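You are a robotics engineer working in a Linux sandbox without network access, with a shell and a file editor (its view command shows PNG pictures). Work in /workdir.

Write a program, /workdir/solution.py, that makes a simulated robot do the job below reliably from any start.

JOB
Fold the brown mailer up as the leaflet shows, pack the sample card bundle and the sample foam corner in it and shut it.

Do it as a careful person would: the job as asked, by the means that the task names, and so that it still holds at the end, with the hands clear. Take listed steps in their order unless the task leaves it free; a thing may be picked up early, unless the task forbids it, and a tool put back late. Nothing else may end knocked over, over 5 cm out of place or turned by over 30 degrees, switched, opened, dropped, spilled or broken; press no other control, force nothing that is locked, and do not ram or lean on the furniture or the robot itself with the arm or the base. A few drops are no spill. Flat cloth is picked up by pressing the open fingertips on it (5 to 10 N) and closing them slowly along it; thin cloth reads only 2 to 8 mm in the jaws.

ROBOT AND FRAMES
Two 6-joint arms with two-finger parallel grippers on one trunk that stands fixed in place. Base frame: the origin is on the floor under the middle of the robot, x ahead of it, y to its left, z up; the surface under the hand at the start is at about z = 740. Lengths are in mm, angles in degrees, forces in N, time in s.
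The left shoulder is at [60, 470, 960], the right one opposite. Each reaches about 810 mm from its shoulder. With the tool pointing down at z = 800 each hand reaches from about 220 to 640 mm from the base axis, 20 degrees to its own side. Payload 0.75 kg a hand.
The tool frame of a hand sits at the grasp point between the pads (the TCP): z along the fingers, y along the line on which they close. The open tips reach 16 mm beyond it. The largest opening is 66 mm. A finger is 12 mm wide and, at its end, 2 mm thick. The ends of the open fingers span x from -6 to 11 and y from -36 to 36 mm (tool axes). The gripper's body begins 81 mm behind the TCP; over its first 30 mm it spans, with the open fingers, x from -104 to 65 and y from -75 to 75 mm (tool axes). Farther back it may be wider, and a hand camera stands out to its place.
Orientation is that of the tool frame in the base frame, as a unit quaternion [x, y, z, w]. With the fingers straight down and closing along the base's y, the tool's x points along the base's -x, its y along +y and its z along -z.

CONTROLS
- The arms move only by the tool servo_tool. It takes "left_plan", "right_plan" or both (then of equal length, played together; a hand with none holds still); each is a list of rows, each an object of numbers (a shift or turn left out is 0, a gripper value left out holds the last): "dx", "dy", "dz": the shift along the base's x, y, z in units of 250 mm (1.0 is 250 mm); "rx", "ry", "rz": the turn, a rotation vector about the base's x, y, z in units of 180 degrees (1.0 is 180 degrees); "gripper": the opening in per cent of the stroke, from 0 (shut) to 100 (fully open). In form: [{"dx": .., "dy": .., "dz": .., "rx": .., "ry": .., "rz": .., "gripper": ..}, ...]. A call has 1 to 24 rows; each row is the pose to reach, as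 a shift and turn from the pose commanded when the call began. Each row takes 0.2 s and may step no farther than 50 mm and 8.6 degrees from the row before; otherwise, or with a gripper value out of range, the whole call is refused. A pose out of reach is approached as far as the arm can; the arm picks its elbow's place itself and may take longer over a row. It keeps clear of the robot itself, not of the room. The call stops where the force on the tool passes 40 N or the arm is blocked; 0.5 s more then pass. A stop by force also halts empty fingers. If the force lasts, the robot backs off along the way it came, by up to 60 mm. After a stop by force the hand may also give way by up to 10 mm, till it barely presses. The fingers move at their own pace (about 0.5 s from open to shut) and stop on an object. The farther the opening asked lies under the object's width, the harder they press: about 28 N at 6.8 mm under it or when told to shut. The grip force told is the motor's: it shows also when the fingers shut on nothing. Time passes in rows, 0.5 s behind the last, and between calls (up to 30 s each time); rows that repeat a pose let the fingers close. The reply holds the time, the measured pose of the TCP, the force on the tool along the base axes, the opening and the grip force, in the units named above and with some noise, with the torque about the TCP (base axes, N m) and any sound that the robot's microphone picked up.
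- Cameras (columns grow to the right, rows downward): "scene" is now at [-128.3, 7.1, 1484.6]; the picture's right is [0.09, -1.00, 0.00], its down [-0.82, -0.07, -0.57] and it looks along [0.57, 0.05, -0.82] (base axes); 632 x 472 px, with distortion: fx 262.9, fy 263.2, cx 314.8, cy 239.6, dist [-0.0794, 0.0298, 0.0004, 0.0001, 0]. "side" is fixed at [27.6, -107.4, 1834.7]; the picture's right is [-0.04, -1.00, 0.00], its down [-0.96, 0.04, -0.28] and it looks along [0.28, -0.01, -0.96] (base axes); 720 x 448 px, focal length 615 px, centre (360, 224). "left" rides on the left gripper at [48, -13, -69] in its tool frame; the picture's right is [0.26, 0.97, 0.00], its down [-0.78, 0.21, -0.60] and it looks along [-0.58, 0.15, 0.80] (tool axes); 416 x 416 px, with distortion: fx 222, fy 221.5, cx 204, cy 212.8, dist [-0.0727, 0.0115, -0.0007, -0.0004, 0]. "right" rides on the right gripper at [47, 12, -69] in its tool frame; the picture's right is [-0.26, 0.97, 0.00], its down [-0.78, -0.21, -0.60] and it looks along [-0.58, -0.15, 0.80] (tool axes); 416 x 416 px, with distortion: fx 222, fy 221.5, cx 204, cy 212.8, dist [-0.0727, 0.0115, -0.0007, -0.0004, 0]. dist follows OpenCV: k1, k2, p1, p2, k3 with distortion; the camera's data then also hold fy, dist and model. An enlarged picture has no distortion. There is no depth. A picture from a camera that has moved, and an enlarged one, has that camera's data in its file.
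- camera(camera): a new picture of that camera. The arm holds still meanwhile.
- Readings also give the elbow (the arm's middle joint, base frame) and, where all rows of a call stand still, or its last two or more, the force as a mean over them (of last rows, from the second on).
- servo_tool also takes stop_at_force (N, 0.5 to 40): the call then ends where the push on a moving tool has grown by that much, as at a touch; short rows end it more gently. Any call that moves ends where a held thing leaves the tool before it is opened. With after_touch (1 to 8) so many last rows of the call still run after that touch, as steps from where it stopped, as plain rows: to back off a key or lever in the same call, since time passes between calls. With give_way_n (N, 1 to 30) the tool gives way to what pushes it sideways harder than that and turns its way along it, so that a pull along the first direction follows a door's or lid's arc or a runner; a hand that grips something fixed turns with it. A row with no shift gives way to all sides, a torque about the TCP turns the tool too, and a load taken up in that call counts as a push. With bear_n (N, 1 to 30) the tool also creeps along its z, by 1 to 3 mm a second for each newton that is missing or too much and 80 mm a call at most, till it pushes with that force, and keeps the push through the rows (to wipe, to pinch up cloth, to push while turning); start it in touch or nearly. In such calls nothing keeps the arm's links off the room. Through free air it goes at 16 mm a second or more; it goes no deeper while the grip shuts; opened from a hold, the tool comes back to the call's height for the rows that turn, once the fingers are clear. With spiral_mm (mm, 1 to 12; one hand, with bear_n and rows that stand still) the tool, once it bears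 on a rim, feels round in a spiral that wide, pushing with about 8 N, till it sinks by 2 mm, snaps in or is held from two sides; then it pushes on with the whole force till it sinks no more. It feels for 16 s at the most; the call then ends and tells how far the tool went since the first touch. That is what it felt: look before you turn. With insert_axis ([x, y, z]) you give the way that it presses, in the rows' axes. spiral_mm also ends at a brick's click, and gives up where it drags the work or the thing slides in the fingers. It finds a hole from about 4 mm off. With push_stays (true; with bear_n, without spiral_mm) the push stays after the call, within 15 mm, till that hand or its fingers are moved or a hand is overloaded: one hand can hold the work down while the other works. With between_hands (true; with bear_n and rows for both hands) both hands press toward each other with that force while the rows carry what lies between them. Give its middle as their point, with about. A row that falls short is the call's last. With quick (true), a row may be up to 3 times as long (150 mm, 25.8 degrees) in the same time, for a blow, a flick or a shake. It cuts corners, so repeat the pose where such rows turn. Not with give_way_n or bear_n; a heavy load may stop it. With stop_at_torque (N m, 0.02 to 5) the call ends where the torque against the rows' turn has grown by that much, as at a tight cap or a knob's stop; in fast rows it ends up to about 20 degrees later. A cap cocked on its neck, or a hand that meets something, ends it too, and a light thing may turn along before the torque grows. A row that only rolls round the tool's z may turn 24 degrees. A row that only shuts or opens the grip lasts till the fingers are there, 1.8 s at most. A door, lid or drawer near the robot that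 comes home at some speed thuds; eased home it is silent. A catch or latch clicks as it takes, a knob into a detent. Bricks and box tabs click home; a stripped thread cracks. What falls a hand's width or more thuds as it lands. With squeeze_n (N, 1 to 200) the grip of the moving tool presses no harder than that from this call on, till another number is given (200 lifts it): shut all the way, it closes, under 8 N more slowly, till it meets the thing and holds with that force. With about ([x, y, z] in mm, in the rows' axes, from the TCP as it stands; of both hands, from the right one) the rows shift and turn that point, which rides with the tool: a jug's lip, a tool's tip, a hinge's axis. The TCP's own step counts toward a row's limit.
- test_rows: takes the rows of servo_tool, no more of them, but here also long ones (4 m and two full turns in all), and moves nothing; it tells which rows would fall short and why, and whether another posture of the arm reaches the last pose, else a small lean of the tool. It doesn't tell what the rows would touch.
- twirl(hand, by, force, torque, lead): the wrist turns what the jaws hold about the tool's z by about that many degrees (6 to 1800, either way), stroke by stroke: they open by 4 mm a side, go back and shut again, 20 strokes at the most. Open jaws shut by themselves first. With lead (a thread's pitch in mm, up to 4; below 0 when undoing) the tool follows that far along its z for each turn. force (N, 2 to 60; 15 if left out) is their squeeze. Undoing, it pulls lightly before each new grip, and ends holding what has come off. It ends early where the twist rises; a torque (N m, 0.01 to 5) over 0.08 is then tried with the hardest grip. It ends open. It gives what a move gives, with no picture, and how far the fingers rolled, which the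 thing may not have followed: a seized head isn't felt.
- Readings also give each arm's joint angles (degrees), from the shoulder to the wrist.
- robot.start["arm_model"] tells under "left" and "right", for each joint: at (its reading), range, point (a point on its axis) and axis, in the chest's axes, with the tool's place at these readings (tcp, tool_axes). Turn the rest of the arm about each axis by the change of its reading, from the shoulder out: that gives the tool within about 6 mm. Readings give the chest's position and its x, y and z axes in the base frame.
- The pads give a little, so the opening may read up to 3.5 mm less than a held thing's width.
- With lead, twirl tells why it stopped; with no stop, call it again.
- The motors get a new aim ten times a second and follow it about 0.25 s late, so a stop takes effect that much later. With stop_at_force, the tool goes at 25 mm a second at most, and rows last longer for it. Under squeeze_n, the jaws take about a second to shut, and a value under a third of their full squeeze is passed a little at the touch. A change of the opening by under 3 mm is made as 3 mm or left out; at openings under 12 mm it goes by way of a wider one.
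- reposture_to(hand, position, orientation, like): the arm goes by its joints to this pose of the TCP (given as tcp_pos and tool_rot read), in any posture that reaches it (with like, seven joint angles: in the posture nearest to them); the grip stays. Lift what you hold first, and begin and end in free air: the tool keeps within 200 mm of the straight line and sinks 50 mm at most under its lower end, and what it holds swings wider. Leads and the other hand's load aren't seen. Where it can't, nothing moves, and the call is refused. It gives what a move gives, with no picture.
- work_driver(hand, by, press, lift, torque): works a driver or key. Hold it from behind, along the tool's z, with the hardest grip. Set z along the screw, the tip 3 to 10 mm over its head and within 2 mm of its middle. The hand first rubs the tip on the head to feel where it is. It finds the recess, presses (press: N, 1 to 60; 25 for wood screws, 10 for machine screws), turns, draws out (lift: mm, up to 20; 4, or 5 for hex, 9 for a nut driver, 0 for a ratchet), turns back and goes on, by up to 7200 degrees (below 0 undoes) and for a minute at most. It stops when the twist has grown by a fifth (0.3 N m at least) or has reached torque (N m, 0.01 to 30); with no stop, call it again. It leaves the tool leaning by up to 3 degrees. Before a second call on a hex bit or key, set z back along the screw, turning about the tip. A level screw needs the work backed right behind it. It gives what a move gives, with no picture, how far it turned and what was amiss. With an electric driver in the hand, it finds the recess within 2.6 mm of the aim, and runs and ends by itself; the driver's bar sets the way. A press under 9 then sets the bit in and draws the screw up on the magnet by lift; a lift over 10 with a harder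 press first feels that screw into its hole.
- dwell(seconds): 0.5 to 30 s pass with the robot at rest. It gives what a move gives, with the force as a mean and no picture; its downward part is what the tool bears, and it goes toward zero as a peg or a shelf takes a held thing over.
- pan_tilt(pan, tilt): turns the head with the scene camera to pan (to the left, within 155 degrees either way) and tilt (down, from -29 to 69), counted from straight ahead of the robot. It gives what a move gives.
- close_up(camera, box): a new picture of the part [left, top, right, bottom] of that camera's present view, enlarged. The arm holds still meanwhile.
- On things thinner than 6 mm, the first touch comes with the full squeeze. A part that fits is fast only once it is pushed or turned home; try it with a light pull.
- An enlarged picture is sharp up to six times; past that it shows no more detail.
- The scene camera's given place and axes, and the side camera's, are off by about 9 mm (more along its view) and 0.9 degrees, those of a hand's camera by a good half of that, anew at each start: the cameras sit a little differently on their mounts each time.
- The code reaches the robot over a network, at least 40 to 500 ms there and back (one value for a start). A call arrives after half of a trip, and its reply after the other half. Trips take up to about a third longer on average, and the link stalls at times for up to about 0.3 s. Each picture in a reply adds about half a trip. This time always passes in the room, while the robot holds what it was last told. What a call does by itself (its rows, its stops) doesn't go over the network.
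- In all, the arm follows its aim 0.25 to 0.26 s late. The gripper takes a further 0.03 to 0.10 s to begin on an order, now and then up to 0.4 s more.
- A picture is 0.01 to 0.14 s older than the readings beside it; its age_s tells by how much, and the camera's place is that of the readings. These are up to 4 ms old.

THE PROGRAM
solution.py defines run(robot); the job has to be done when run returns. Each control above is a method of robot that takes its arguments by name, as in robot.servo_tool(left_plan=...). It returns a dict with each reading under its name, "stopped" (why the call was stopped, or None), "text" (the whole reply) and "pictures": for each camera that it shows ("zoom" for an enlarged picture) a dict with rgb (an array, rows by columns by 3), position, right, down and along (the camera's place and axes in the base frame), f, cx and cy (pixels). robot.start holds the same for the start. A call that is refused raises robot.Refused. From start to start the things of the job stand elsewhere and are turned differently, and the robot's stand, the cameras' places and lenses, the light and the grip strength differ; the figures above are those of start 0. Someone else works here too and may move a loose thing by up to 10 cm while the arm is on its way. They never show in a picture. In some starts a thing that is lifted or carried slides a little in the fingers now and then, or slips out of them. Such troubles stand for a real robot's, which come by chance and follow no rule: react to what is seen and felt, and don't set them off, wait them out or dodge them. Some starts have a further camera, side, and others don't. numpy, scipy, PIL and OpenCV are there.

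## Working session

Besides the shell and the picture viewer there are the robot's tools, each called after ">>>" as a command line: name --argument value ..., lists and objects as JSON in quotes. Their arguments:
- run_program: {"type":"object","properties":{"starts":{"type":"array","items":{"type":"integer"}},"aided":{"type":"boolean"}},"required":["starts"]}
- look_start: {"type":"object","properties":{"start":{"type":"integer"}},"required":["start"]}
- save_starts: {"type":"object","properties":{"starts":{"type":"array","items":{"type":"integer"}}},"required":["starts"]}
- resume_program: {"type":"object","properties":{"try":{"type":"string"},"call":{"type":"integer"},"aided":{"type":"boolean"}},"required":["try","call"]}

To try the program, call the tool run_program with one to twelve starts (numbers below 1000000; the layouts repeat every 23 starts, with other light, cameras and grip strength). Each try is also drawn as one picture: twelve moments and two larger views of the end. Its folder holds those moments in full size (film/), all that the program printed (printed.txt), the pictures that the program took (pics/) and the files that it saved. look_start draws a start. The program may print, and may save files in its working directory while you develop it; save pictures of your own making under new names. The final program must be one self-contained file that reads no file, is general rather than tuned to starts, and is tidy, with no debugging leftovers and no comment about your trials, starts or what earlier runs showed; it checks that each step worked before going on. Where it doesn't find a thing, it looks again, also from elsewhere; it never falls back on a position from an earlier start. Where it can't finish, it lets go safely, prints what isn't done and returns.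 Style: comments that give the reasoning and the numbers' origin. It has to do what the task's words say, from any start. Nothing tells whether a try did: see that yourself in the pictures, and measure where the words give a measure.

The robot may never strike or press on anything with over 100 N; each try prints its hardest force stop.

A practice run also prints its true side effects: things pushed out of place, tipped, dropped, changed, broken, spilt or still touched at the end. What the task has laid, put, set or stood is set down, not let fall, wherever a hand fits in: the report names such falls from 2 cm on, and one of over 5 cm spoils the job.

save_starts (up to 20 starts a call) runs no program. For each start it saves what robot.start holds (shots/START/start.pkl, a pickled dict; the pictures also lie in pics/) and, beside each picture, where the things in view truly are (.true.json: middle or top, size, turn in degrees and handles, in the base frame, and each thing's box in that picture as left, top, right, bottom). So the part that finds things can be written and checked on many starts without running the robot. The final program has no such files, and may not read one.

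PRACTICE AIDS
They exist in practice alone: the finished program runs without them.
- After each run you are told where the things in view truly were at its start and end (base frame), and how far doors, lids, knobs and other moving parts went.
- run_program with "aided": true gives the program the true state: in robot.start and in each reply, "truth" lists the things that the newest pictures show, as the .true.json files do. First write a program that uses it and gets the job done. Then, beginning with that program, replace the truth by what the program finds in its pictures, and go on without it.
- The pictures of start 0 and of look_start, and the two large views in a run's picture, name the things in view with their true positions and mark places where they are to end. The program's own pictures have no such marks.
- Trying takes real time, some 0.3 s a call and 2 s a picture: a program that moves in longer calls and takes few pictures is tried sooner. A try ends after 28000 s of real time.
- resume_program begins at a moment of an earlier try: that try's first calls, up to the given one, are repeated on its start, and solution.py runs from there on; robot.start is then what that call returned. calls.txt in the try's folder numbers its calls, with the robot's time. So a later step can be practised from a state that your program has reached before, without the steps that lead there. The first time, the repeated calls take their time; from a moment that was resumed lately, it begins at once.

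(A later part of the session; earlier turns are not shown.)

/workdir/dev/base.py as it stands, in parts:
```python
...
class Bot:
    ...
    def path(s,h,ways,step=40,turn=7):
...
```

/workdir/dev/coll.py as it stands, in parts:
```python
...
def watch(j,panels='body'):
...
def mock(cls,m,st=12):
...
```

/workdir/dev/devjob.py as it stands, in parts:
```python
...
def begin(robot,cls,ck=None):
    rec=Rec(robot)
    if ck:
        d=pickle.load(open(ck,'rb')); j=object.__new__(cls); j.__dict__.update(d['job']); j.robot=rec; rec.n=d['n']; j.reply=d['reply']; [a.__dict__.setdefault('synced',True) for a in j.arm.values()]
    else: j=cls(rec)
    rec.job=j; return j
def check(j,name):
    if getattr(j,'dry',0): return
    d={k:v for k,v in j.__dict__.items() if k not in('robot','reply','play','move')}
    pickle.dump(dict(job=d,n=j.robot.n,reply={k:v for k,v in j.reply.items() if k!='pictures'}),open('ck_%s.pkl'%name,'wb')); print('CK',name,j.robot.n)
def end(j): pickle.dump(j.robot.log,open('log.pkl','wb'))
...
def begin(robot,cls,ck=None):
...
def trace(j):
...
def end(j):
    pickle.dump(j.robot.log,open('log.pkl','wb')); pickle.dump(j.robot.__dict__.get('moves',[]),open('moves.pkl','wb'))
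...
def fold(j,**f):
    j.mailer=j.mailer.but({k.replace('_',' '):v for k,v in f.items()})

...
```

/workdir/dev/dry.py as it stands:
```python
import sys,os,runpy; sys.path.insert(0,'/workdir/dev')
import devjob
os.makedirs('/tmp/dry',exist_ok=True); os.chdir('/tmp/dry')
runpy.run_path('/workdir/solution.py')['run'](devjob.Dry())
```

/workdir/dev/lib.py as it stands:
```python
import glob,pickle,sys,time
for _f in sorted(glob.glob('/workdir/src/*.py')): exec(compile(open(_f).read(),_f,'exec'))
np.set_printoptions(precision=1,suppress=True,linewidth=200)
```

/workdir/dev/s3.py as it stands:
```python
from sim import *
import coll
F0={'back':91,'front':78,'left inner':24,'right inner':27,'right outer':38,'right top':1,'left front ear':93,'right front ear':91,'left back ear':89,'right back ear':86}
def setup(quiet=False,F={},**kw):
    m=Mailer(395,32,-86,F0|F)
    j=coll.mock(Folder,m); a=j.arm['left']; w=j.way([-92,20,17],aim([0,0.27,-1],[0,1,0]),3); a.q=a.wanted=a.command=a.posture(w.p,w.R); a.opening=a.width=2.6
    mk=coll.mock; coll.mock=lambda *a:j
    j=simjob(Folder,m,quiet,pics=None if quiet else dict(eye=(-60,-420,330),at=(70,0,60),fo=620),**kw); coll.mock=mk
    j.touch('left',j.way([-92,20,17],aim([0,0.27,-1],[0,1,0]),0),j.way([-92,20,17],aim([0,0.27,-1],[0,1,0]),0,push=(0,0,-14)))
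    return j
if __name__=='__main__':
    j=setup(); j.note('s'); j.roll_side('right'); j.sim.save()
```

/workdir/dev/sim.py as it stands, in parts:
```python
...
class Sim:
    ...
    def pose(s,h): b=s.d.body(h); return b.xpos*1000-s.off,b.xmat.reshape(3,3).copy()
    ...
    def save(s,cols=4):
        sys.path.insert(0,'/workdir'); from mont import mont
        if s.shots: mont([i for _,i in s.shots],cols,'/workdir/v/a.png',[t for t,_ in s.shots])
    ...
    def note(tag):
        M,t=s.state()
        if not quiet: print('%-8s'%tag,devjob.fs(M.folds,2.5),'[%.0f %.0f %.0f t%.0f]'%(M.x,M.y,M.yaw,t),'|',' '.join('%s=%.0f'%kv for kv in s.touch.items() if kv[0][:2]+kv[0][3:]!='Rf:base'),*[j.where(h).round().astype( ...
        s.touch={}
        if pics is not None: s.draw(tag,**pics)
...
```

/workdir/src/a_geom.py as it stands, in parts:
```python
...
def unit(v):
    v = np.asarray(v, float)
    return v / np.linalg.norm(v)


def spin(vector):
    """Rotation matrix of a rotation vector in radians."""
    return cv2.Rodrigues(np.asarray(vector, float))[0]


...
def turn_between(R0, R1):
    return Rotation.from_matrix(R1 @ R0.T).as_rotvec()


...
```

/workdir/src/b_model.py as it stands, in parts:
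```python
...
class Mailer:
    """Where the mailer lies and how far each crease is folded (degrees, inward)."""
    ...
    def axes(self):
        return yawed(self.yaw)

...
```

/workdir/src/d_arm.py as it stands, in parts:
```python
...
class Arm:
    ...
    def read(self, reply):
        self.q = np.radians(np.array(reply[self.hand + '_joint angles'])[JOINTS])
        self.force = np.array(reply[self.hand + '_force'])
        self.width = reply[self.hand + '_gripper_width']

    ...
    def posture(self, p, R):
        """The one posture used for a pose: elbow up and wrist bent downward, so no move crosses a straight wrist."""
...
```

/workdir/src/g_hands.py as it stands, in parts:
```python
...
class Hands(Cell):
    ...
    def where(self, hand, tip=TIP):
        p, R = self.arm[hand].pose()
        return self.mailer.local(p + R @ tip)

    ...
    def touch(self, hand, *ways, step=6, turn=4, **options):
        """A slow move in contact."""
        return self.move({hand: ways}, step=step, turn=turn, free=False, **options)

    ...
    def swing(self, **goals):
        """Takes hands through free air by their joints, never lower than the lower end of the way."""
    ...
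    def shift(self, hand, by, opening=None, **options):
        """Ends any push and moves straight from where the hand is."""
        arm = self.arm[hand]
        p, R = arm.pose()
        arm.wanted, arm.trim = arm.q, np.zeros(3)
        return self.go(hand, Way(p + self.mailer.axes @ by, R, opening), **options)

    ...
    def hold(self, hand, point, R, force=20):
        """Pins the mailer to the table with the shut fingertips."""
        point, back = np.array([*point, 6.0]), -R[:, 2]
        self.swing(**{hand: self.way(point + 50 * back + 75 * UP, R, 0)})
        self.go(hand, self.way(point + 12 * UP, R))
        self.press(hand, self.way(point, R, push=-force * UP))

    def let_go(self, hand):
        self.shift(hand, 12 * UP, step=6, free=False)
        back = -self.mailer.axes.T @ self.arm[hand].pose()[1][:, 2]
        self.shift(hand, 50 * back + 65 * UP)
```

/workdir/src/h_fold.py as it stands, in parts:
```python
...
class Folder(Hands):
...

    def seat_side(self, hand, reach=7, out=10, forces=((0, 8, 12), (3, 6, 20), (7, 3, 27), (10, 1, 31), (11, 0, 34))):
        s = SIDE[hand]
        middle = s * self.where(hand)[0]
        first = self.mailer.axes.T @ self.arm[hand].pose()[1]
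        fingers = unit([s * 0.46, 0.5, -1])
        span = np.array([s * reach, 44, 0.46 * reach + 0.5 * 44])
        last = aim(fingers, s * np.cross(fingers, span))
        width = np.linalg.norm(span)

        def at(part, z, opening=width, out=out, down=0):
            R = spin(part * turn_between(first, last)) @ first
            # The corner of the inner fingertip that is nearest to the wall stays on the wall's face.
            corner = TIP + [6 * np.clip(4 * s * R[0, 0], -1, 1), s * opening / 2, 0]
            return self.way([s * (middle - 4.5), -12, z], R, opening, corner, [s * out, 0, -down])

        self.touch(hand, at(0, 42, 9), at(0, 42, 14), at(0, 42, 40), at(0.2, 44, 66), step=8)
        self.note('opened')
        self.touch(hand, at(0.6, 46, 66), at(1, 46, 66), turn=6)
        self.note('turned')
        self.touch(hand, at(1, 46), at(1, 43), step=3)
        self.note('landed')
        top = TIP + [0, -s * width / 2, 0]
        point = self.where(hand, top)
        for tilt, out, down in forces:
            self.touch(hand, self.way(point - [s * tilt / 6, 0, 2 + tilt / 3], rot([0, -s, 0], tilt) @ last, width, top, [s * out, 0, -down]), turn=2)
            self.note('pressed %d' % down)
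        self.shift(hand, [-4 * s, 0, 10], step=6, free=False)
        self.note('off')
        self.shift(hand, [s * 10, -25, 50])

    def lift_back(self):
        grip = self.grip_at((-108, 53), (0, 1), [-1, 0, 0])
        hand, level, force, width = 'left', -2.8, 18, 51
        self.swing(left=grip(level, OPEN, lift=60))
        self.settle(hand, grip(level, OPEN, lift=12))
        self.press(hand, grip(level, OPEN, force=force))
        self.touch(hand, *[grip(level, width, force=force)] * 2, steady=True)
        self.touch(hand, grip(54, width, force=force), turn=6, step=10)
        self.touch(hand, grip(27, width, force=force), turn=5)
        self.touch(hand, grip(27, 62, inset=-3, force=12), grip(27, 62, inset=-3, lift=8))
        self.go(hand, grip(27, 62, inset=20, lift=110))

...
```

View /workdir/v/a.png

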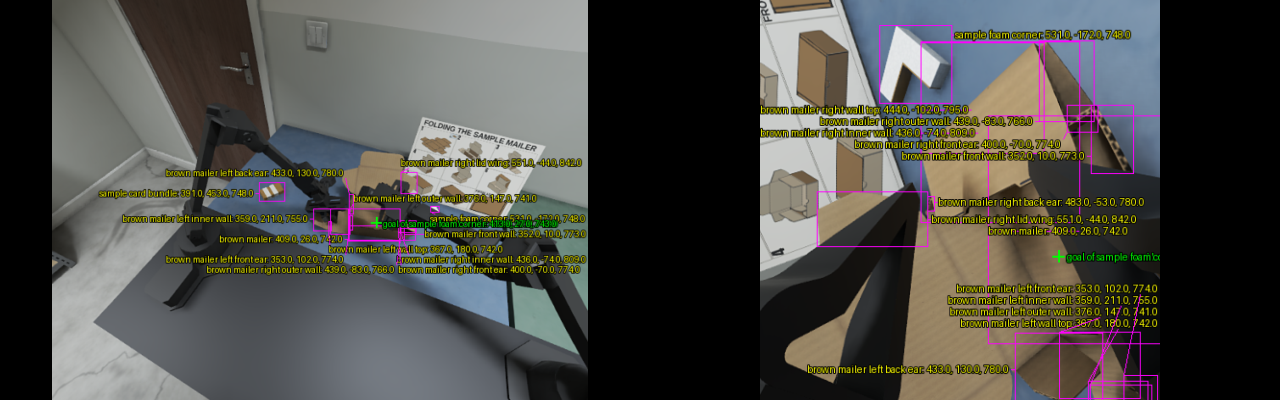

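```bash
cd /workdir; python3 - <<'E'
p='src/h_fold.py'; s=open(p).read()
a=s.index('    def seat_side('); b=s.index('    def lift_back(')
new='''    def seat_side(self, hand, reach=7, Y=-10):
        s = SIDE[hand]
        fingers = unit([s * 0.44, 0.5, -1])
        span = np.array([s * reach, 42, 0.44 * reach + 0.5 * 42])
        R = aim(fingers, -s * np.cross(fingers, span))
        width = np.linalg.norm(span)
        lower, upper = TIP + [-6, -s * width / 2, 0], TIP + [0, s * width / 2, 0]

        def at(u, z, out=0, down=0, tilt=0):
            return self.way([s * u, Y, z], rot([0, -s, 0], tilt) @ R, width, lower, [s * out, 0, -down])

        self.swing(**{hand: at(210, 170, tilt=-20)})
        self.go(hand, at(210, 70, tilt=-20))
        for part in (((170, 80, 0, 0, -20), (120, 90, 0, 0, -20)), ((100, 88, 0, 0, -20), (78, 80, 0, 0, -15)), ((63, 70, 0, 0, -12), (60, 58, 0, 0, -10)),
                     ((64, 52, 1, 0, -7), (72, 49, 3, 0, -3)), ((80, 49, 6), (85, 49, 11))):
            self.touch(hand, *[at(*p) for p in part], step=5, turn=3)
            self.note('roll %d' % part[-1][0])
        self.touch(hand, at(85, 45, 11, 8), step=2)
        self.note('landed')
        point = self.where(hand, upper)
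        for tilt, out, down in ((0, 9, 16), (2, 7, 23), (4, 5, 29), (6, 4, 33)):
            self.touch(hand, self.way(point - [0, 0, down / 8], rot([0, -s, 0], tilt) @ R, width, upper, [s * out, 0, -down]), turn=2)
            self.note('pressed %d' % down)
        self.shift(hand, [-2 * s, -2, 10], step=6, free=False)
        self.note('off')
        self.shift(hand, [s * 10, -25, 50])

'''
s=s[:a]+new+s[b:]; open(p,'w').write(s)
E
cat > dev/s4.py <<'E'
from s3 import *
j=setup(F={'front':int(sys.argv[1])},mu=float(sys.argv[2]),mut=0.4); j.seat_side('right'); j.sim.save()
E
cd dev; python3 s4.py 89 0.8 | sed -E 's/ (lbe|lfe|li)=-?[0-9]+//g' | cut -c1-250
```

```text
Traceback (most recent call last):
  File "/workdir/dev/s4.py", line 2, in <module>
    j=setup(F={'front':int(sys.argv[1])},mu=float(sys.argv[2]),mut=0.4); j.seat_side('right'); j.sim.save()
                                                                         ~~~~~~~~~~~^^^^^^^^^
  File "/workdir/src/h_fold.py", line 139, in seat_side
    self.go(hand, at(210, 70, tilt=-20))
    ~~~~~~~^^^^^^^^^^^^^^^^^^^^^^^^^^^^^
  File "/workdir/src/g_hands.py", line 22, in go
    return self.move({hand: ways}, **options)
           ~~~~~~~~~^^^^^^^^^^^^^^^^^^^^^^^^^
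  File "/workdir/dev/coll.py", line 68, in wm
    return move(ways,**o)
  File "/workdir/src/d_arm.py", line 215, in move
    raise Failed(f'the {hand} arm does not reach {np.round(pose[0] + TABLE)}')
lib.Failed: the right arm does not reach [ 415. -180.  835.]
```

```bash
cd /workdir/dev; cat > t20.py <<'E'
from lib import *
import coll
for M in (Mailer(395,32,-86),Mailer(390,-10,-90),Mailer(380,0,-100),Mailer(380,0,-80)):
  j=coll.mock(Folder,M); s=1; reach=7
  fingers = unit([s * 0.44, 0.5, -1]); span = np.array([s * reach, 42, 0.44 * reach + 0.5 * 42])
  for sg in (-1,1):
    R = aim(fingers, sg*s * np.cross(fingers, span)); a=j.arm['right']
    for u,z,t in ((210,170,-20),(210,70,-20),(210,70,0),(120,90,0),(120,90,-20),(85,45,0),(85,45,6)):
        w=j.way([u,-10,z],rot([0,-s,0],t)@R); q=a.posture(w.p,w.R)
        print((M.x,M.y,M.yaw),'cam',R[:,0].round(1),u,z,t,None if q is None else np.degrees(q).round())
print(np.degrees(a.limits))
E
python3 t20.py | head -42; python3 t20.py | tail -6
```

```text
(395, 32, -86) cam [-0.9  0.3 -0.3] 210 170 -20 [ 50.  12. 105. -26.  51. 169.]
(395, 32, -86) cam [-0.9  0.3 -0.3] 210 70 -20 None
(395, 32, -86) cam [-0.9  0.3 -0.3] 210 70 0 None
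(395, 32, -86) cam [-0.9  0.3 -0.3] 120 90 0 None
(395, 32, -86) cam [-0.9  0.3 -0.3] 120 90 -20 None
(395, 32, -86) cam [-0.9  0.3 -0.3] 85 45 0 None
(395, 32, -86) cam [-0.9  0.3 -0.3] 85 45 6 [ 65.  56.  58. -36.  82. 174.]
(395, 32, -86) cam [ 0.9 -0.3  0.3] 210 170 -20 [ 50.  12. 104. -26.  51. -11.]
(395, 32, -86) cam [ 0.9 -0.3  0.3] 210 70 -20 [ 50.  23. 110. -35.  37.   1.]
(395, 32, -86) cam [ 0.9 -0.3  0.3] 210 70 0 [ 56.  32.  97. -40.  60.  -0.]
(395, 32, -86) cam [ 0.9 -0.3  0.3] 120 90 0 [ 62.  42.  74. -35.  74.  -5.]
(395, 32, -86) cam [ 0.9 -0.3  0.3] 120 90 -20 [ 58.  31.  91. -29.  50.   0.]
(395, 32, -86) cam [ 0.9 -0.3  0.3] 85 45 0 [ 64.  53.  63. -34.  75.  -4.]
(395, 32, -86) cam [ 0.9 -0.3  0.3] 85 45 6 [ 65.  58.  55. -36.  83.  -6.]
(390, -10, -90) cam [-0.9  0.3 -0.3] 210 170 -20 [ 49.   5. 114. -27.  50. 173.]
(390, -10, -90) cam [-0.9  0.3 -0.3] 210 70 -20 [  49.   17.  121.  -39.   34. -172.]
(390, -10, -90) cam [-0.9  0.3 -0.3] 210 70 0 [  55.   26.  108.  -41.   57. -174.]
(390, -10, -90) cam [-0.9  0.3 -0.3] 120 90 0 None
(390, -10, -90) cam [-0.9  0.3 -0.3] 120 90 -20 [  57.   25.  102.  -32.   46. -174.]
(390, -10, -90) cam [-0.9  0.3 -0.3] 85 45 0 None
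(390, -10, -90) cam [-0.9  0.3 -0.3] 85 45 6 None
(390, -10, -90) cam [ 0.9 -0.3  0.3] 210 170 -20 [ 49.   6. 113. -27.  50.  -7.]
(390, -10, -90) cam [ 0.9 -0.3  0.3] 210 70 -20 [ 49.  18. 120. -38.  35.   8.]
(390, -10, -90) cam [ 0.9 -0.3  0.3] 210 70 0 [ 55.  27. 107. -41.  57.   5.]
(390, -10, -90) cam [ 0.9 -0.3  0.3] 120 90 0 [ 61.  36.  85. -35.  70.   1.]
(390, -10, -90) cam [ 0.9 -0.3  0.3] 120 90 -20 [ 57.  26. 101. -31.  47.   6.]
(390, -10, -90) cam [ 0.9 -0.3  0.3] 85 45 0 [ 63.  46.  76. -35.  71.   3.]
(390, -10, -90) cam [ 0.9 -0.3  0.3] 85 45 6 [ 64.  50.  70. -36.  78.  -0.]
(380, 0, -100) cam [-0.9  0.3 -0.3] 210 170 -20 [  57.    5.  115.  -29.   57. -169.]
(380, 0, -100) cam [-0.9  0.3 -0.3] 210 70 -20 [  57.   17.  121.  -38.   42. -156.]
(380, 0, -100) cam [-0.9  0.3 -0.3] 210 70 0 [  61.   28.  106.  -35.   65. -165.]
(380, 0, -100) cam [-0.9  0.3 -0.3] 120 90 0 [  64.   38.   81.  -31.   78. -171.]
(380, 0, -100) cam [-0.9  0.3 -0.3] 120 90 -20 [  62.   27.   99.  -31.   54. -161.]
(380, 0, -100) cam [-0.9  0.3 -0.3] 85 45 0 [  65.   49.   70.  -30.   79. -170.]
(380, 0, -100) cam [-0.9  0.3 -0.3] 85 45 6 [  66.   54.   63.  -31.   87. -173.]
(380, 0, -100) cam [ 0.9 -0.3  0.3] 210 170 -20 [ 57.   6. 114. -29.  58.  11.]
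(380, 0, -100) cam [ 0.9 -0.3  0.3] 210 70 -20 [ 57.  18. 120. -37.  42.  24.]
(380, 0, -100) cam [ 0.9 -0.3  0.3] 210 70 0 [ 61.  28. 105. -34.  65.  15.]
(380, 0, -100) cam [ 0.9 -0.3  0.3] 120 90 0 [ 64.  39.  80. -31.  79.   9.]
(380, 0, -100) cam [ 0.9 -0.3  0.3] 120 90 -20 [ 62.  27.  98. -31.  54.  18.]
(380, 0, -100) cam [ 0.9 -0.3  0.3] 85 45 0 [ 65.  50.  68. -30.  80.  10.]
(380, 0, -100) cam [ 0.9 -0.3  0.3] 85 45 6 [ 66.  55.  61. -31.  88.   6.]
[[-175.  175.]
 [-104.   70.]
 [   2.  178.]
 [-175.  175.]
 [-105.  126.]
 [-175.  175.]]
```

```bash
cd /workdir; python3 - <<'E'
p='src/h_fold.py'; s=open(p).read()
a=s.index('    def seat_side('); b=s.index('    def lift_back(')
new='''    def seat_side(self, hand, reach=7):
        s = SIDE[hand]
        middle, Y, height = self.where(hand) * [s, 1, 1]
        first = self.mailer.axes.T @ self.arm[hand].pose()[1]
        fingers = unit([s * 0.44, 0.5, -1])
        span = np.array([s * reach, 42, 0.44 * reach + 0.5 * 42])
        last = aim(fingers, s * np.cross(fingers, span))
        width = np.linalg.norm(span)

        def at(part, z=height, opening=width, out=9, down=4):
            R = spin(part * turn_between(first, last)) @ first
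            # The corner of the inner fingertip that is nearest to the wall stays on the wall's face.
            corner = TIP + [6 * np.clip(4 * s * R[0, 0], -1, 1), s * opening / 2, 0]
            return self.way([s * (middle - 4.5), Y - 6 * part, z], R, opening, corner, [s * out, 0, -down])

        self.touch(hand, at(0, opening=9), at(0, opening=14), at(0, opening=40), at(0.2, opening=66), step=8)
        self.note('opened')
        self.touch(hand, at(0.6, opening=66), at(0.85, opening=66), turn=6)
        self.note('turning')
        self.touch(hand, at(1, opening=66), turn=6)
        self.note('turned')
        self.touch(hand, at(1), at(1, down=10), step=3)
        self.note('landed')
        top = TIP + [0, -s * width / 2, 0]
        point = self.where(hand, top)
        for tilt, out, down in ((0, 8, 17), (2, 7, 24), (4, 5, 30), (6, 4, 34)):
            self.touch(hand, self.way(point - [0, 0, down / 8], rot([0, -s, 0], tilt) @ last, width, top, [s * out, 0, -down]), turn=2)
            self.note('pressed %d' % down)
        self.shift(hand, [-2 * s, -2, 10], step=6, free=False)
        self.note('off')
        self.shift(hand, [s * 10, -25, 50])

'''
s=s[:a]+new+s[b:]; open(p,'w').write(s)
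E
cat > solution.py <<'E'
import sys; sys.path.insert(0,'/workdir/dev')
from devjob import *
from coll import *
def run(robot):
    j=begin(robot,Folder,'/workdir/runs/064_start12/ck_rolled.pkl'); j.mailer=Mailer(401,31,-82,j.mailer.folds); fold(j,front=89)
    if getattr(j,'dry',0): watch(j)
    try:
        trace(j); h='right'; s=1
        W=lambda z,F:j.way([89,0,z],aim([0,0.47,-1],[0,-1,0]),0,push=(0,0,-F))
        j.touch(h,W(45,6),W(45,6),W(45,6)); j.note('sq')
        j.shift('left',[0,0,0],30); j.shift('left',[0,-25,110]); j.hold('left',(-135,-4),aim([0.62,0.1,-1],[0,-1,0]),22); j.note('held'); check(j,'held')
        j.seat_side('right')
    except Failed as e: print('FAILED',e)
    finally: end(j)
E
python3 dev/dry.py | tail -4
```

```text
   ! seat_side:144 touch:26 r d405:flap=-1; r d405:lid=-0; r rail:flap=-1; r rail:lid=4;
   ! seat_side:146 touch:26 r rail:lid=-1; r rail:flap=-1;
   ! seat_side:148 touch:26 r rail:lid=1; r rail:flap=3;
   ! seat_side:153 touch:26 r rail:lid=6;
```

>>> resume_program --try "064_start12" --call 311 --aided true

```text
start 12: the program ran to its end; ended at 662 s after 28 calls; force stops 0; side effects: sample box right side is still touched; sample box right inner is still touched; sample box left side is still touched; picture: runs/066_start12/film.png
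truly, at the start (base frame, mm): brown mailer middle [387.0, 130.0, 741.0], turned -88.0 degrees; sample card bundle middle [391.0, 453.0, 748.0], turned 55.0 degrees; brown mailer inside top [391.0, 130.0, 743.0], turned -88.0 degrees; sample foam corner middle [531.0, -172.0, 748.0], turned 33.0 degrees; brown mailer right wall top middle [391.0, -30.0, 741.0], turned to 0.0 degrees (shut 90.0, open 0.0); brown mailer right inner wall middle [392.0, -64.0, 741.0], turned to 0.0 degrees (shut 90.0, open 0.0); brown mailer right outer wall middle [391.0, 5.0, 741.0], turned to -0.0 degrees (shut 90.0, open 0.0); brown mailer right front ear middle [304.0, 13.0, 741.0], turned to -0.0 degrees (shut 90.0, open 0.0); brown mailer right back ear middle [477.0, 18.0, 741.0], turned to 0.0 degrees (shut 90.0, open 0.0); brown mailer front wall middle [300.0, 128.0, 741.0], turned to 0.0 degrees (shut 90.0, open 0.0); brown mailer back wall middle [475.0, 132.0, 741.0], turned to -0.0 degrees (shut 90.0, open 0.0); brown mailer left wall top middle [383.0, 290.0, 741.0], turned to 0.0 degrees (shut 90.0, open 0.0); brown mailer left outer wall middle [384.0, 255.0, 741.0], turned to -0.0 degrees (shut 90.0, open 0.0); brown mailer left inner wall middle [382.0, 324.0, 741.0], turned to 0.0 degrees (shut 90.0, open 0.0); brown mailer left front ear middle [298.0, 243.0, 741.0], turned to -0.0 degrees (shut 90.0, open 0.0); brown mailer right lid wing middle [565.0, 30.0, 741.0], turned to 0.0 degrees (shut 90.0, open 0.0)
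truly, at the end (base frame, mm): brown mailer middle [388.0, 19.0, 772.0], turned -83.0 degrees; sample card bundle middle [391.0, 453.0, 748.0], turned 55.0 degrees; brown mailer inside top [392.0, 20.0, 774.0], turned -83.0 degrees; sample foam corner middle [531.0, -172.0, 748.0], turned 33.0 degrees; brown mailer right wall top middle [396.0, -49.0, 859.0], turned to 59.6 degrees (shut 90.0, open 0.0); brown mailer left wall top middle [368.0, 174.0, 741.0], turned to 4.7 degrees (shut 90.0, open 0.0); brown mailer left outer wall middle [373.0, 140.0, 744.0], turned to 11.5 degrees (shut 90.0, open 0.0); brown mailer right inner wall middle [397.0, -54.0, 830.0], turned to 120.0 degrees (shut 90.0, open 0.0); brown mailer right outer wall middle [398.0, -61.0, 828.0], turned to 90.4 degrees (shut 90.0, open 0.0); brown mailer left inner wall middle [364.0, 205.0, 754.0], turned to 24.0 degrees (shut 90.0, open 0.0); brown mailer right front ear middle [365.0, -62.0, 827.0], turned to 89.9 degrees (shut 90.0, open 0.0); brown mailer left front ear middle [343.0, 108.0, 778.0], turned to 92.9 degrees (shut 90.0, open 0.0); brown mailer left back ear middle [408.0, 121.0, 776.0], turned to 81.7 degrees (shut 90.0, open 0.0); brown mailer right lid wing middle [458.0, -41.0, 915.0], turned to -1.4 degrees (shut 90.0, open 0.0); brown mailer back wall middle [444.0, 35.0, 803.0], turned to 88.2 degrees (shut 90.0, open 0.0); brown mailer front wall middle [329.0, 20.0, 802.0], turned to 87.0 degrees (shut 90.0, open 0.0)
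truly, parts that move: brown mailer right wall top turns from 90 (shut) to 0 (open) degrees: 0 at the start, 0 to 59.6 on the way, 59.6 at the end; brown mailer right inner wall turns from 90 (shut) to 0 (open) degrees: 0 at the start, 0 to 132.9 on the way, 120 at the end; brown mailer right outer wall turns from 90 (shut) to 0 (open) degrees: -0 at the start, -0 to 90.5 on the way, 90.4 at the end; brown mailer right front ear turns from 90 (shut) to 0 (open) degrees: -0 at the start, -0 to 90.2 on the way, 89.9 at the end; brown mailer right back ear turns from 90 (shut) to 0 (open) degrees: 0 at the start, 0 to 0 on the way, 0 at the end; brown mailer front wall turns from 90 (shut) to 0 (open) degrees: 0 at the start, 0 to 88.9 on the way, 87 at the end; brown mailer back wall turns from 90 (shut) to 0 (open) degrees: -0 at the start, -0 to 91.4 on the way, 88.2 at the end; brown mailer left wall top turns from 90 (shut) to 0 (open) degrees: 0 at the start, 0 to 4.7 on the way, 4.7 at the end
  sq l[-93,23,17] w2 F[-3,0,18] r[90,-4,44] w11 F[8,-9,13] | front=89 lbe=85 lfe=88 li=24 lw=-2 rfe=90 ri=128 ro=90 rt=44 [401,32,-80,0]
  held l[-136,-3,4] w0 F[6,5,19] r[89,0,42] w8 F[2,-2,8] | back=91 front=89 lbe=82 lfe=93 li=24 rfe=90 ri=121 ro=90 rt=59 [406,35,-81,0]
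CK held 320
  opened l[-134,-4,4] w0 F[6,5,21] r[115,8,41] w66 F[-9,0,-2] | front=87 lbe=82 lfe=93 li=24 lo=2 rfe=90 ri=121 ro=90 rt=58 [404,33,-82,2]
  turning l[-134,-5,5] w0 F[9,5,21] r[92,21,46] w66 F[-8,-1,-1] | back=88 front=87 lbe=82 lfe=93 li=24 rfe=90 ri=120 ro=90 rt=59 [402,32,-82,1]
  turned l[-132,-8,4] w0 F[8,3,21] r[89,33,56] w66 F[-11,2,3] | back=88 front=87 lbe=82 lfe=93 li=24 lo=4 rfe=90 ri=120 ro=90 rt=60 [408,32,-79,5]
  landed l[-129,-12,4] w0 F[2,-1,27] r[95,31,47] w59 F[-14,9,10] | back=88 front=87 lbe=82 lfe=93 li=24 rfe=90 ri=121 ro=90 rt=59 [407,27,-77,0]
  pressed 17 l[-127,-14,4] w0 F[10,2,19] r[96,35,47] w57 F[-16,1,24] | back=88 front=87 lbe=82 lfe=93 li=24 rfe=90 ri=121 ro=90 rt=59 [408,26,-75,0]
  pressed 24 l[-127,-15,4] w0 F[11,1,18] r[96,36,48] w57 F[-10,-2,27] | back=88 front=87 lbe=82 lfe=93 li=24 rfe=90 ri=121 ro=90 rt=59 [409,26,-75,0]
  pressed 30 l[-127,-15,4] w0 F[10,1,20] r[95,36,48] w57 F[-8,0,32] | back=88 front=87 lbe=82 lfe=93 li=24 rfe=90 ri=120 ro=90 rt=59 [409,26,-75,0]
  pressed 34 l[-127,-15,4] w0 F[11,0,21] r[95,37,48] w57 F[-9,1,32] | back=88 front=87 lbe=82 lfe=93 li=24 rfe=90 ri=120 ro=90 rt=59 [409,26,-75,0]
  off l[-127,-16,4] w0 F[6,-1,26] r[91,38,62] w52 F[-3,1,-1] | back=88 lbe=82 lfe=93 li=24 lo=4 lid=-2 rfe=90 ri=120 ro=90 rt=60 [409,26,-75,4]
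```

```bash
cd /workdir; python3 - <<'E'
p='src/h_fold.py'; s=open(p).read()
s=s.replace("def at(part, z=height, opening=width, out=9, down=4):","def at(part, z=height, opening=width, out=7, down=0):")
s=s.replace("Y - 6 * part, z]","Y - 10 * part, z]")
s=s.replace("self.touch(hand, at(1), at(1, down=10), step=3)","self.touch(hand, at(1, out=9), at(1, height - 4, out=10, down=10), step=3)")
s=s.replace('''span = np.array([s * reach, 42, 0.44 * reach + 0.5 * 42])
        last''','''span = np.array([s * reach, 38, 0.44 * reach + 0.5 * 38])
        last''')
s=s.replace('''        self.shift(hand, [-2 * s, -2, 10], step=6, free=False)
        self.note('off')
        self.shift(hand, [s * 10, -25, 50])
''','''        self.shift(hand, [-6 * s, -2, 8], step=6, free=False)
        self.note('off')
''')
open(p,'w').write(s)
E
cat > solution.py <<'E'
import sys; sys.path.insert(0,'/workdir/dev')
from devjob import *
from coll import *
def run(robot):
    j=begin(robot,Folder,'/workdir/runs/064_start12/ck_rolled.pkl'); j.mailer=Mailer(404,33,-81,j.mailer.folds); fold(j,front=89)
    if getattr(j,'dry',0): watch(j)
    try:
        trace(j); h='right'; s=1
        W=lambda z,F:j.way([92,-8,z],aim([0,0.47,-1],[0,-1,0]),0,push=(0,0,-F))
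        j.touch(h,W(53,0),W(53,0),W(52,0),W(52,0)); j.note('sq')
        j.shift('left',[0,0,0],30); j.shift('left',[0,-25,110]); j.hold('left',(-135,-12),aim([0.62,0.1,-1],[0,-1,0]),22); j.note('held'); check(j,'held')
        j.seat_side('right')
    except Failed as e: print('FAILED',e)
    finally: end(j)
E
python3 dev/dry.py | tail -4
```

```text
   ! shift:51 go:22 l cam:lid=-1; l cam:left wing=-1;
   ! shift:51 go:22 l cam:lid=2; l cam:left wing=-1;
   ! seat_side:142 touch:26 r d405:flap=4;
   ! seat_side:144 touch:26 r d405:flap=-1;
```

>>> resume_program --try "064_start12" --call 311 --aided true

```text
start 12: the program ran to its end; ended at 660 s after 27 calls; force stops 0; side effects: sample box right inner is still touched; sample box left side is still touched; picture: runs/067_start12/film.png
truly, at the start (base frame, mm): brown mailer middle [387.0, 130.0, 741.0], turned -88.0 degrees; sample card bundle middle [391.0, 453.0, 748.0], turned 55.0 degrees; brown mailer inside top [391.0, 130.0, 743.0], turned -88.0 degrees; sample foam corner middle [531.0, -172.0, 748.0], turned 33.0 degrees; brown mailer right wall top middle [391.0, -30.0, 741.0], turned to 0.0 degrees (shut 90.0, open 0.0); brown mailer right inner wall middle [392.0, -64.0, 741.0], turned to 0.0 degrees (shut 90.0, open 0.0); brown mailer right outer wall middle [391.0, 5.0, 741.0], turned to -0.0 degrees (shut 90.0, open 0.0); brown mailer right front ear middle [304.0, 13.0, 741.0], turned to -0.0 degrees (shut 90.0, open 0.0); brown mailer right back ear middle [477.0, 18.0, 741.0], turned to 0.0 degrees (shut 90.0, open 0.0); brown mailer front wall middle [300.0, 128.0, 741.0], turned to 0.0 degrees (shut 90.0, open 0.0); brown mailer back wall middle [475.0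, 132.0, 741.0], turned to -0.0 degrees (shut 90.0, open 0.0); brown mailer left wall top middle [383.0, 290.0, 741.0], turned to 0.0 degrees (shut 90.0, open 0.0); brown mailer left outer wall middle [384.0, 255.0, 741.0], turned to -0.0 degrees (shut 90.0, open 0.0); brown mailer left inner wall middle [382.0, 324.0, 741.0], turned to 0.0 degrees (shut 90.0, open 0.0); brown mailer left front ear middle [298.0, 243.0, 741.0], turned to -0.0 degrees (shut 90.0, open 0.0); brown mailer right lid wing middle [565.0, 30.0, 741.0], turned to 0.0 degrees (shut 90.0, open 0.0)
truly, at the end (base frame, mm): brown mailer middle [400.0, 30.0, 742.0], turned -83.0 degrees; sample card bundle middle [391.0, 453.0, 748.0], turned 55.0 degrees; brown mailer inside top [404.0, 30.0, 743.0], turned -83.0 degrees; sample foam corner middle [531.0, -172.0, 748.0], turned 33.0 degrees; brown mailer left wall top middle [380.0, 188.0, 742.0], turned to 1.3 degrees (shut 90.0, open 0.0); brown mailer left outer wall middle [385.0, 154.0, 741.0], turned to -0.0 degrees (shut 90.0, open 0.0); brown mailer right inner wall middle [410.0, -41.0, 786.0], turned to 93.9 degrees (shut 90.0, open 0.0); brown mailer right wall top middle [412.0, -63.0, 807.0], turned to 48.6 degrees (shut 90.0, open 0.0); brown mailer left inner wall middle [376.0, 219.0, 755.0], turned to 24.0 degrees (shut 90.0, open 0.0); brown mailer right outer wall middle [413.0, -64.0, 773.0], turned to 87.3 degrees (shut 90.0, open 0.0); brown mailer right front ear middle [378.0, -64.0, 774.0], turned to 89.5 degrees (shut 90.0, open 0.0); brown mailer right back ear middle [448.0, -55.0, 775.0], turned to 88.9 degrees (shut 90.0, open 0.0); brown mailer left front ear middle [355.0, 113.0, 774.0], turned to 93.1 degrees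 (shut 90.0, open 0.0); brown mailer left back ear middle [425.0, 127.0, 775.0], turned to 81.8 degrees (shut 90.0, open 0.0); brown mailer front wall middle [342.0, 22.0, 773.0], turned to 84.8 degrees (shut 90.0, open 0.0); brown mailer right lid wing middle [489.0, -65.0, 858.0], turned to -1.4 degrees (shut 90.0, open 0.0)
truly, parts that move: brown mailer right wall top turns from 90 (shut) to 0 (open) degrees: 0 at the start, 0 to 69.7 on the way, 48.6 at the end; brown mailer right inner wall turns from 90 (shut) to 0 (open) degrees: 0 at the start, 0 to 132.9 on the way, 93.9 at the end; brown mailer right outer wall turns from 90 (shut) to 0 (open) degrees: -0 at the start, -0 to 90.5 on the way, 87.3 at the end; brown mailer right front ear turns from 90 (shut) to 0 (open) degrees: -0 at the start, -0 to 90.2 on the way, 89.5 at the end; brown mailer right back ear turns from 90 (shut) to 0 (open) degrees: 0 at the start, 0 to 88.9 on the way, 88.9 at the end; brown mailer front wall turns from 90 (shut) to 0 (open) degrees: 0 at the start, 0 to 88.9 on the way, 84.8 at the end; brown mailer back wall turns from 90 (shut) to 0 (open) degrees: -0 at the start, -0 to 91.4 on the way, 81.6 at the end; brown mailer left wall top turns from 90 (shut) to 0 (open) degrees: 0 at the start, 0 to 1.3 on the way, 1.3 at the end
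  sq l[-90,20,17] w2 F[-1,1,17] r[93,-8,49] w10 F[0,-2,0] | front=89 lbe=84 lfe=87 li=24 lw=-2 rfe=90 ri=128 ro=90 rt=43 [402,30,-79,1]
  held l[-135,-12,4] w0 F[5,5,21] r[91,-7,51] w8 F[0,-1,-2] | back=91 front=89 lbe=82 lfe=93 li=24 lo=2 rfe=90 ri=122 ro=90 rt=58 [405,32,-81,2]
CK held 320
  opened l[-135,-12,4] w0 F[7,3,22] r[115,3,56] w66 F[-7,-1,-2] | back=85 front=86 lbe=82 lfe=93 li=24 rfe=90 ri=126 ro=90 rt=44 [404,31,-81,1]
  turning l[-134,-13,4] w0 F[7,4,22] r[94,15,63] w66 F[-6,-2,-2] | back=85 lbe=82 lfe=93 li=24 rfe=90 ri=124 ro=90 rt=51 [401,30,-83,1]
  turned l[-135,-13,4] w0 F[7,5,20] r[88,15,64] w66 F[-4,-3,1] | back=85 lbe=82 lfe=93 li=24 rfe=90 ri=122 ro=90 rt=53 [400,30,-83,0]
  landed l[-134,-13,4] w0 F[8,4,19] r[87,5,57] w45 F[-12,-2,16] | back=85 front=86 lbe=82 lfe=93 li=24 rfe=90 ri=119 ro=90 rt=59 [400,30,-83,0]
  pressed 17 l[-134,-13,4] w0 F[7,4,20] r[86,5,55] w45 F[-6,-4,23] | back=84 front=86 lbe=82 lfe=93 li=24 rfe=90 ri=108 ro=90 rt=70 [400,30,-83,0]
  pressed 24 l[-134,-13,4] w0 F[7,4,20] r[87,5,55] w46 F[-4,-7,28] | back=82 front=86 lbe=82 lfe=93 li=24 rfe=90 ri=108 ro=90 rt=70 [400,30,-83,0]
  pressed 30 l[-134,-13,4] w0 F[7,5,21] r[87,5,55] w46 F[-2,-6,33] | back=82 front=86 lbe=82 lfe=93 li=24 rfe=90 ri=109 ro=90 rt=70 [400,30,-83,0]
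  pressed 34 l[-134,-13,4] w0 F[7,4,23] r[86,5,54] w47 F[-3,-4,35] | back=82 front=86 lbe=82 lfe=93 li=24 rfe=90 ri=109 ro=90 rt=70 [400,30,-83,0]
  off l[-134,-14,4] w0 F[3,2,27] r[77,2,63] w44 F[-1,-1,-1] | front=85 lbe=82 lfe=93 li=24 rbe=89 rfe=90 ri=94 ro=87 rt=49 [400,30,-83,0]
```

```bash
cd /workdir; python3 - <<'E'
p='src/h_fold.py'; s=open(p).read()
a=s.index("        for tilt, out, down in ((0, 8, 17)"); b=s.index("        self.shift(hand, [-6 * s, -2, 8]")
new='''
        def bear(tilt, out, down):
            self.touch(hand, self.way(point - [0, 0, down / 8], rot([0, -s, 0], tilt) @ last, width, top, [s * out, 0, -down]), turn=2)
            self.note('pressed %d' % down)

        def behind(X, Y, z, force=0):
            return self.way([s * X, Y, z], aim([-0.8 * s, -0.42, -0.42], -UP), 0, push=[0, -force, 0])

        bear(2, 2, 12)
        other = OTHER[hand]
        self.let_go(other)
        self.swing(**{other: behind(-190, 120, 110)})
        self.go(other, behind(-110, 95, 55), behind(-50, 85, 50))
        self.touch(other, behind(-50, 58, 50, 4))
        self.note('upright')
        for step in ((2, 2, 19), (3, 2, 26), (5, 2, 32), (8, 2, 33)):
            bear(*step)
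'''
s=s[:a]+new+s[b:]
open(p,'w').write(s)
E
cat > solution.py <<'E'
import sys; sys.path.insert(0,'/workdir/dev')
from devjob import *
from coll import *
def run(robot):
    j=begin(robot,Folder,'/workdir/runs/067_start12/ck_held.pkl'); fold(j,front=89)
    if getattr(j,'dry',0): watch(j)
    try:
        trace(j); h='right'; s=1
        j.seat_side('right')
    except Failed as e: print('FAILED',e)
    finally: end(j)
E
python3 dev/dry.py | tail -8
```

```text
   ! seat_side:142 touch:26 r d405:flap=2;
   ! seat_side:144 touch:26 r d405:flap=-1; r d405:lid=6;
FAILED the left arm does not reach [501. 229. 859.]
```

```bash
cd /workdir; ls; ls src dev runs | head -150; wc -l src/*.py; cat solution.py
```

```text
dev
mont.py
pics
runs
shots
solution.py
src
start0
v
dev:
__pycache__
an1.py
base.py
coll.py
crop.py
ctl.py
devjob.py
dry.py
h1.py
h2.py
hs.py
kin.py
lagchk.py
lay.py
lib.py
mv.py
q.py
rect.py
s1.py
s2.py
s3.py
s4.py
s5.py
see.py
show.py
sim.py
t1.py
t10.py
t2.py
t20.py
t3.py
t4.py
t5.py
t6.py
t7.py
t8.py
t9.py
tops.py
vis.py

runs:
003_start4
004_start4
005_start12
006_start12
007_start12
008_start12
009_start12
010_start12
011_start12
012_start12
013_start12
014_start12
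015_start12
016_start12
016_start3
017_start12
018_start12
019_start12
020_start12
021_start12
022_start12
023_start16
023_start7
024_start12
025_start12
026_start12
027_start12
028_start12
029_start12
030_start12
031_start12
032_start12
033_start12
034_start12
035_start12
036_start12
037_start12
038_start12
039_start12
040_start12
041_start12
042_start12
043_start12
044_start12
045_start12
046_start12
047_start12
048_start12
049_start12
050_start12
051_start12
052_start12
053_start12
054_start12
055_start12
056_start12
057_start12
058_start12
059_start12
060_start12
061_start12
062_start12
063_start12
064_start12
065_start12
066_start12
067_start12

src:
a_geom.py
b_model.py
c_vision.py
d_arm.py
e_find.py
f_cell.py
g_hands.py
h_fold.py
   51 src/a_geom.py
   79 src/b_model.py
  156 src/c_vision.py
  233 src/d_arm.py
   45 src/e_find.py
  132 src/f_cell.py
   84 src/g_hands.py
  289 src/h_fold.py
 1069 total
import sys; sys.path.insert(0,'/workdir/dev')
from devjob import *
from coll import *
def run(robot):
    j=begin(robot,Folder,'/workdir/runs/067_start12/ck_held.pkl'); fold(j,front=89)
    if getattr(j,'dry',0): watch(j)
    try:
        trace(j); h='right'; s=1
        j.seat_side('right')
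    except Failed as e: print('FAILED',e)
    finally: end(j)
```

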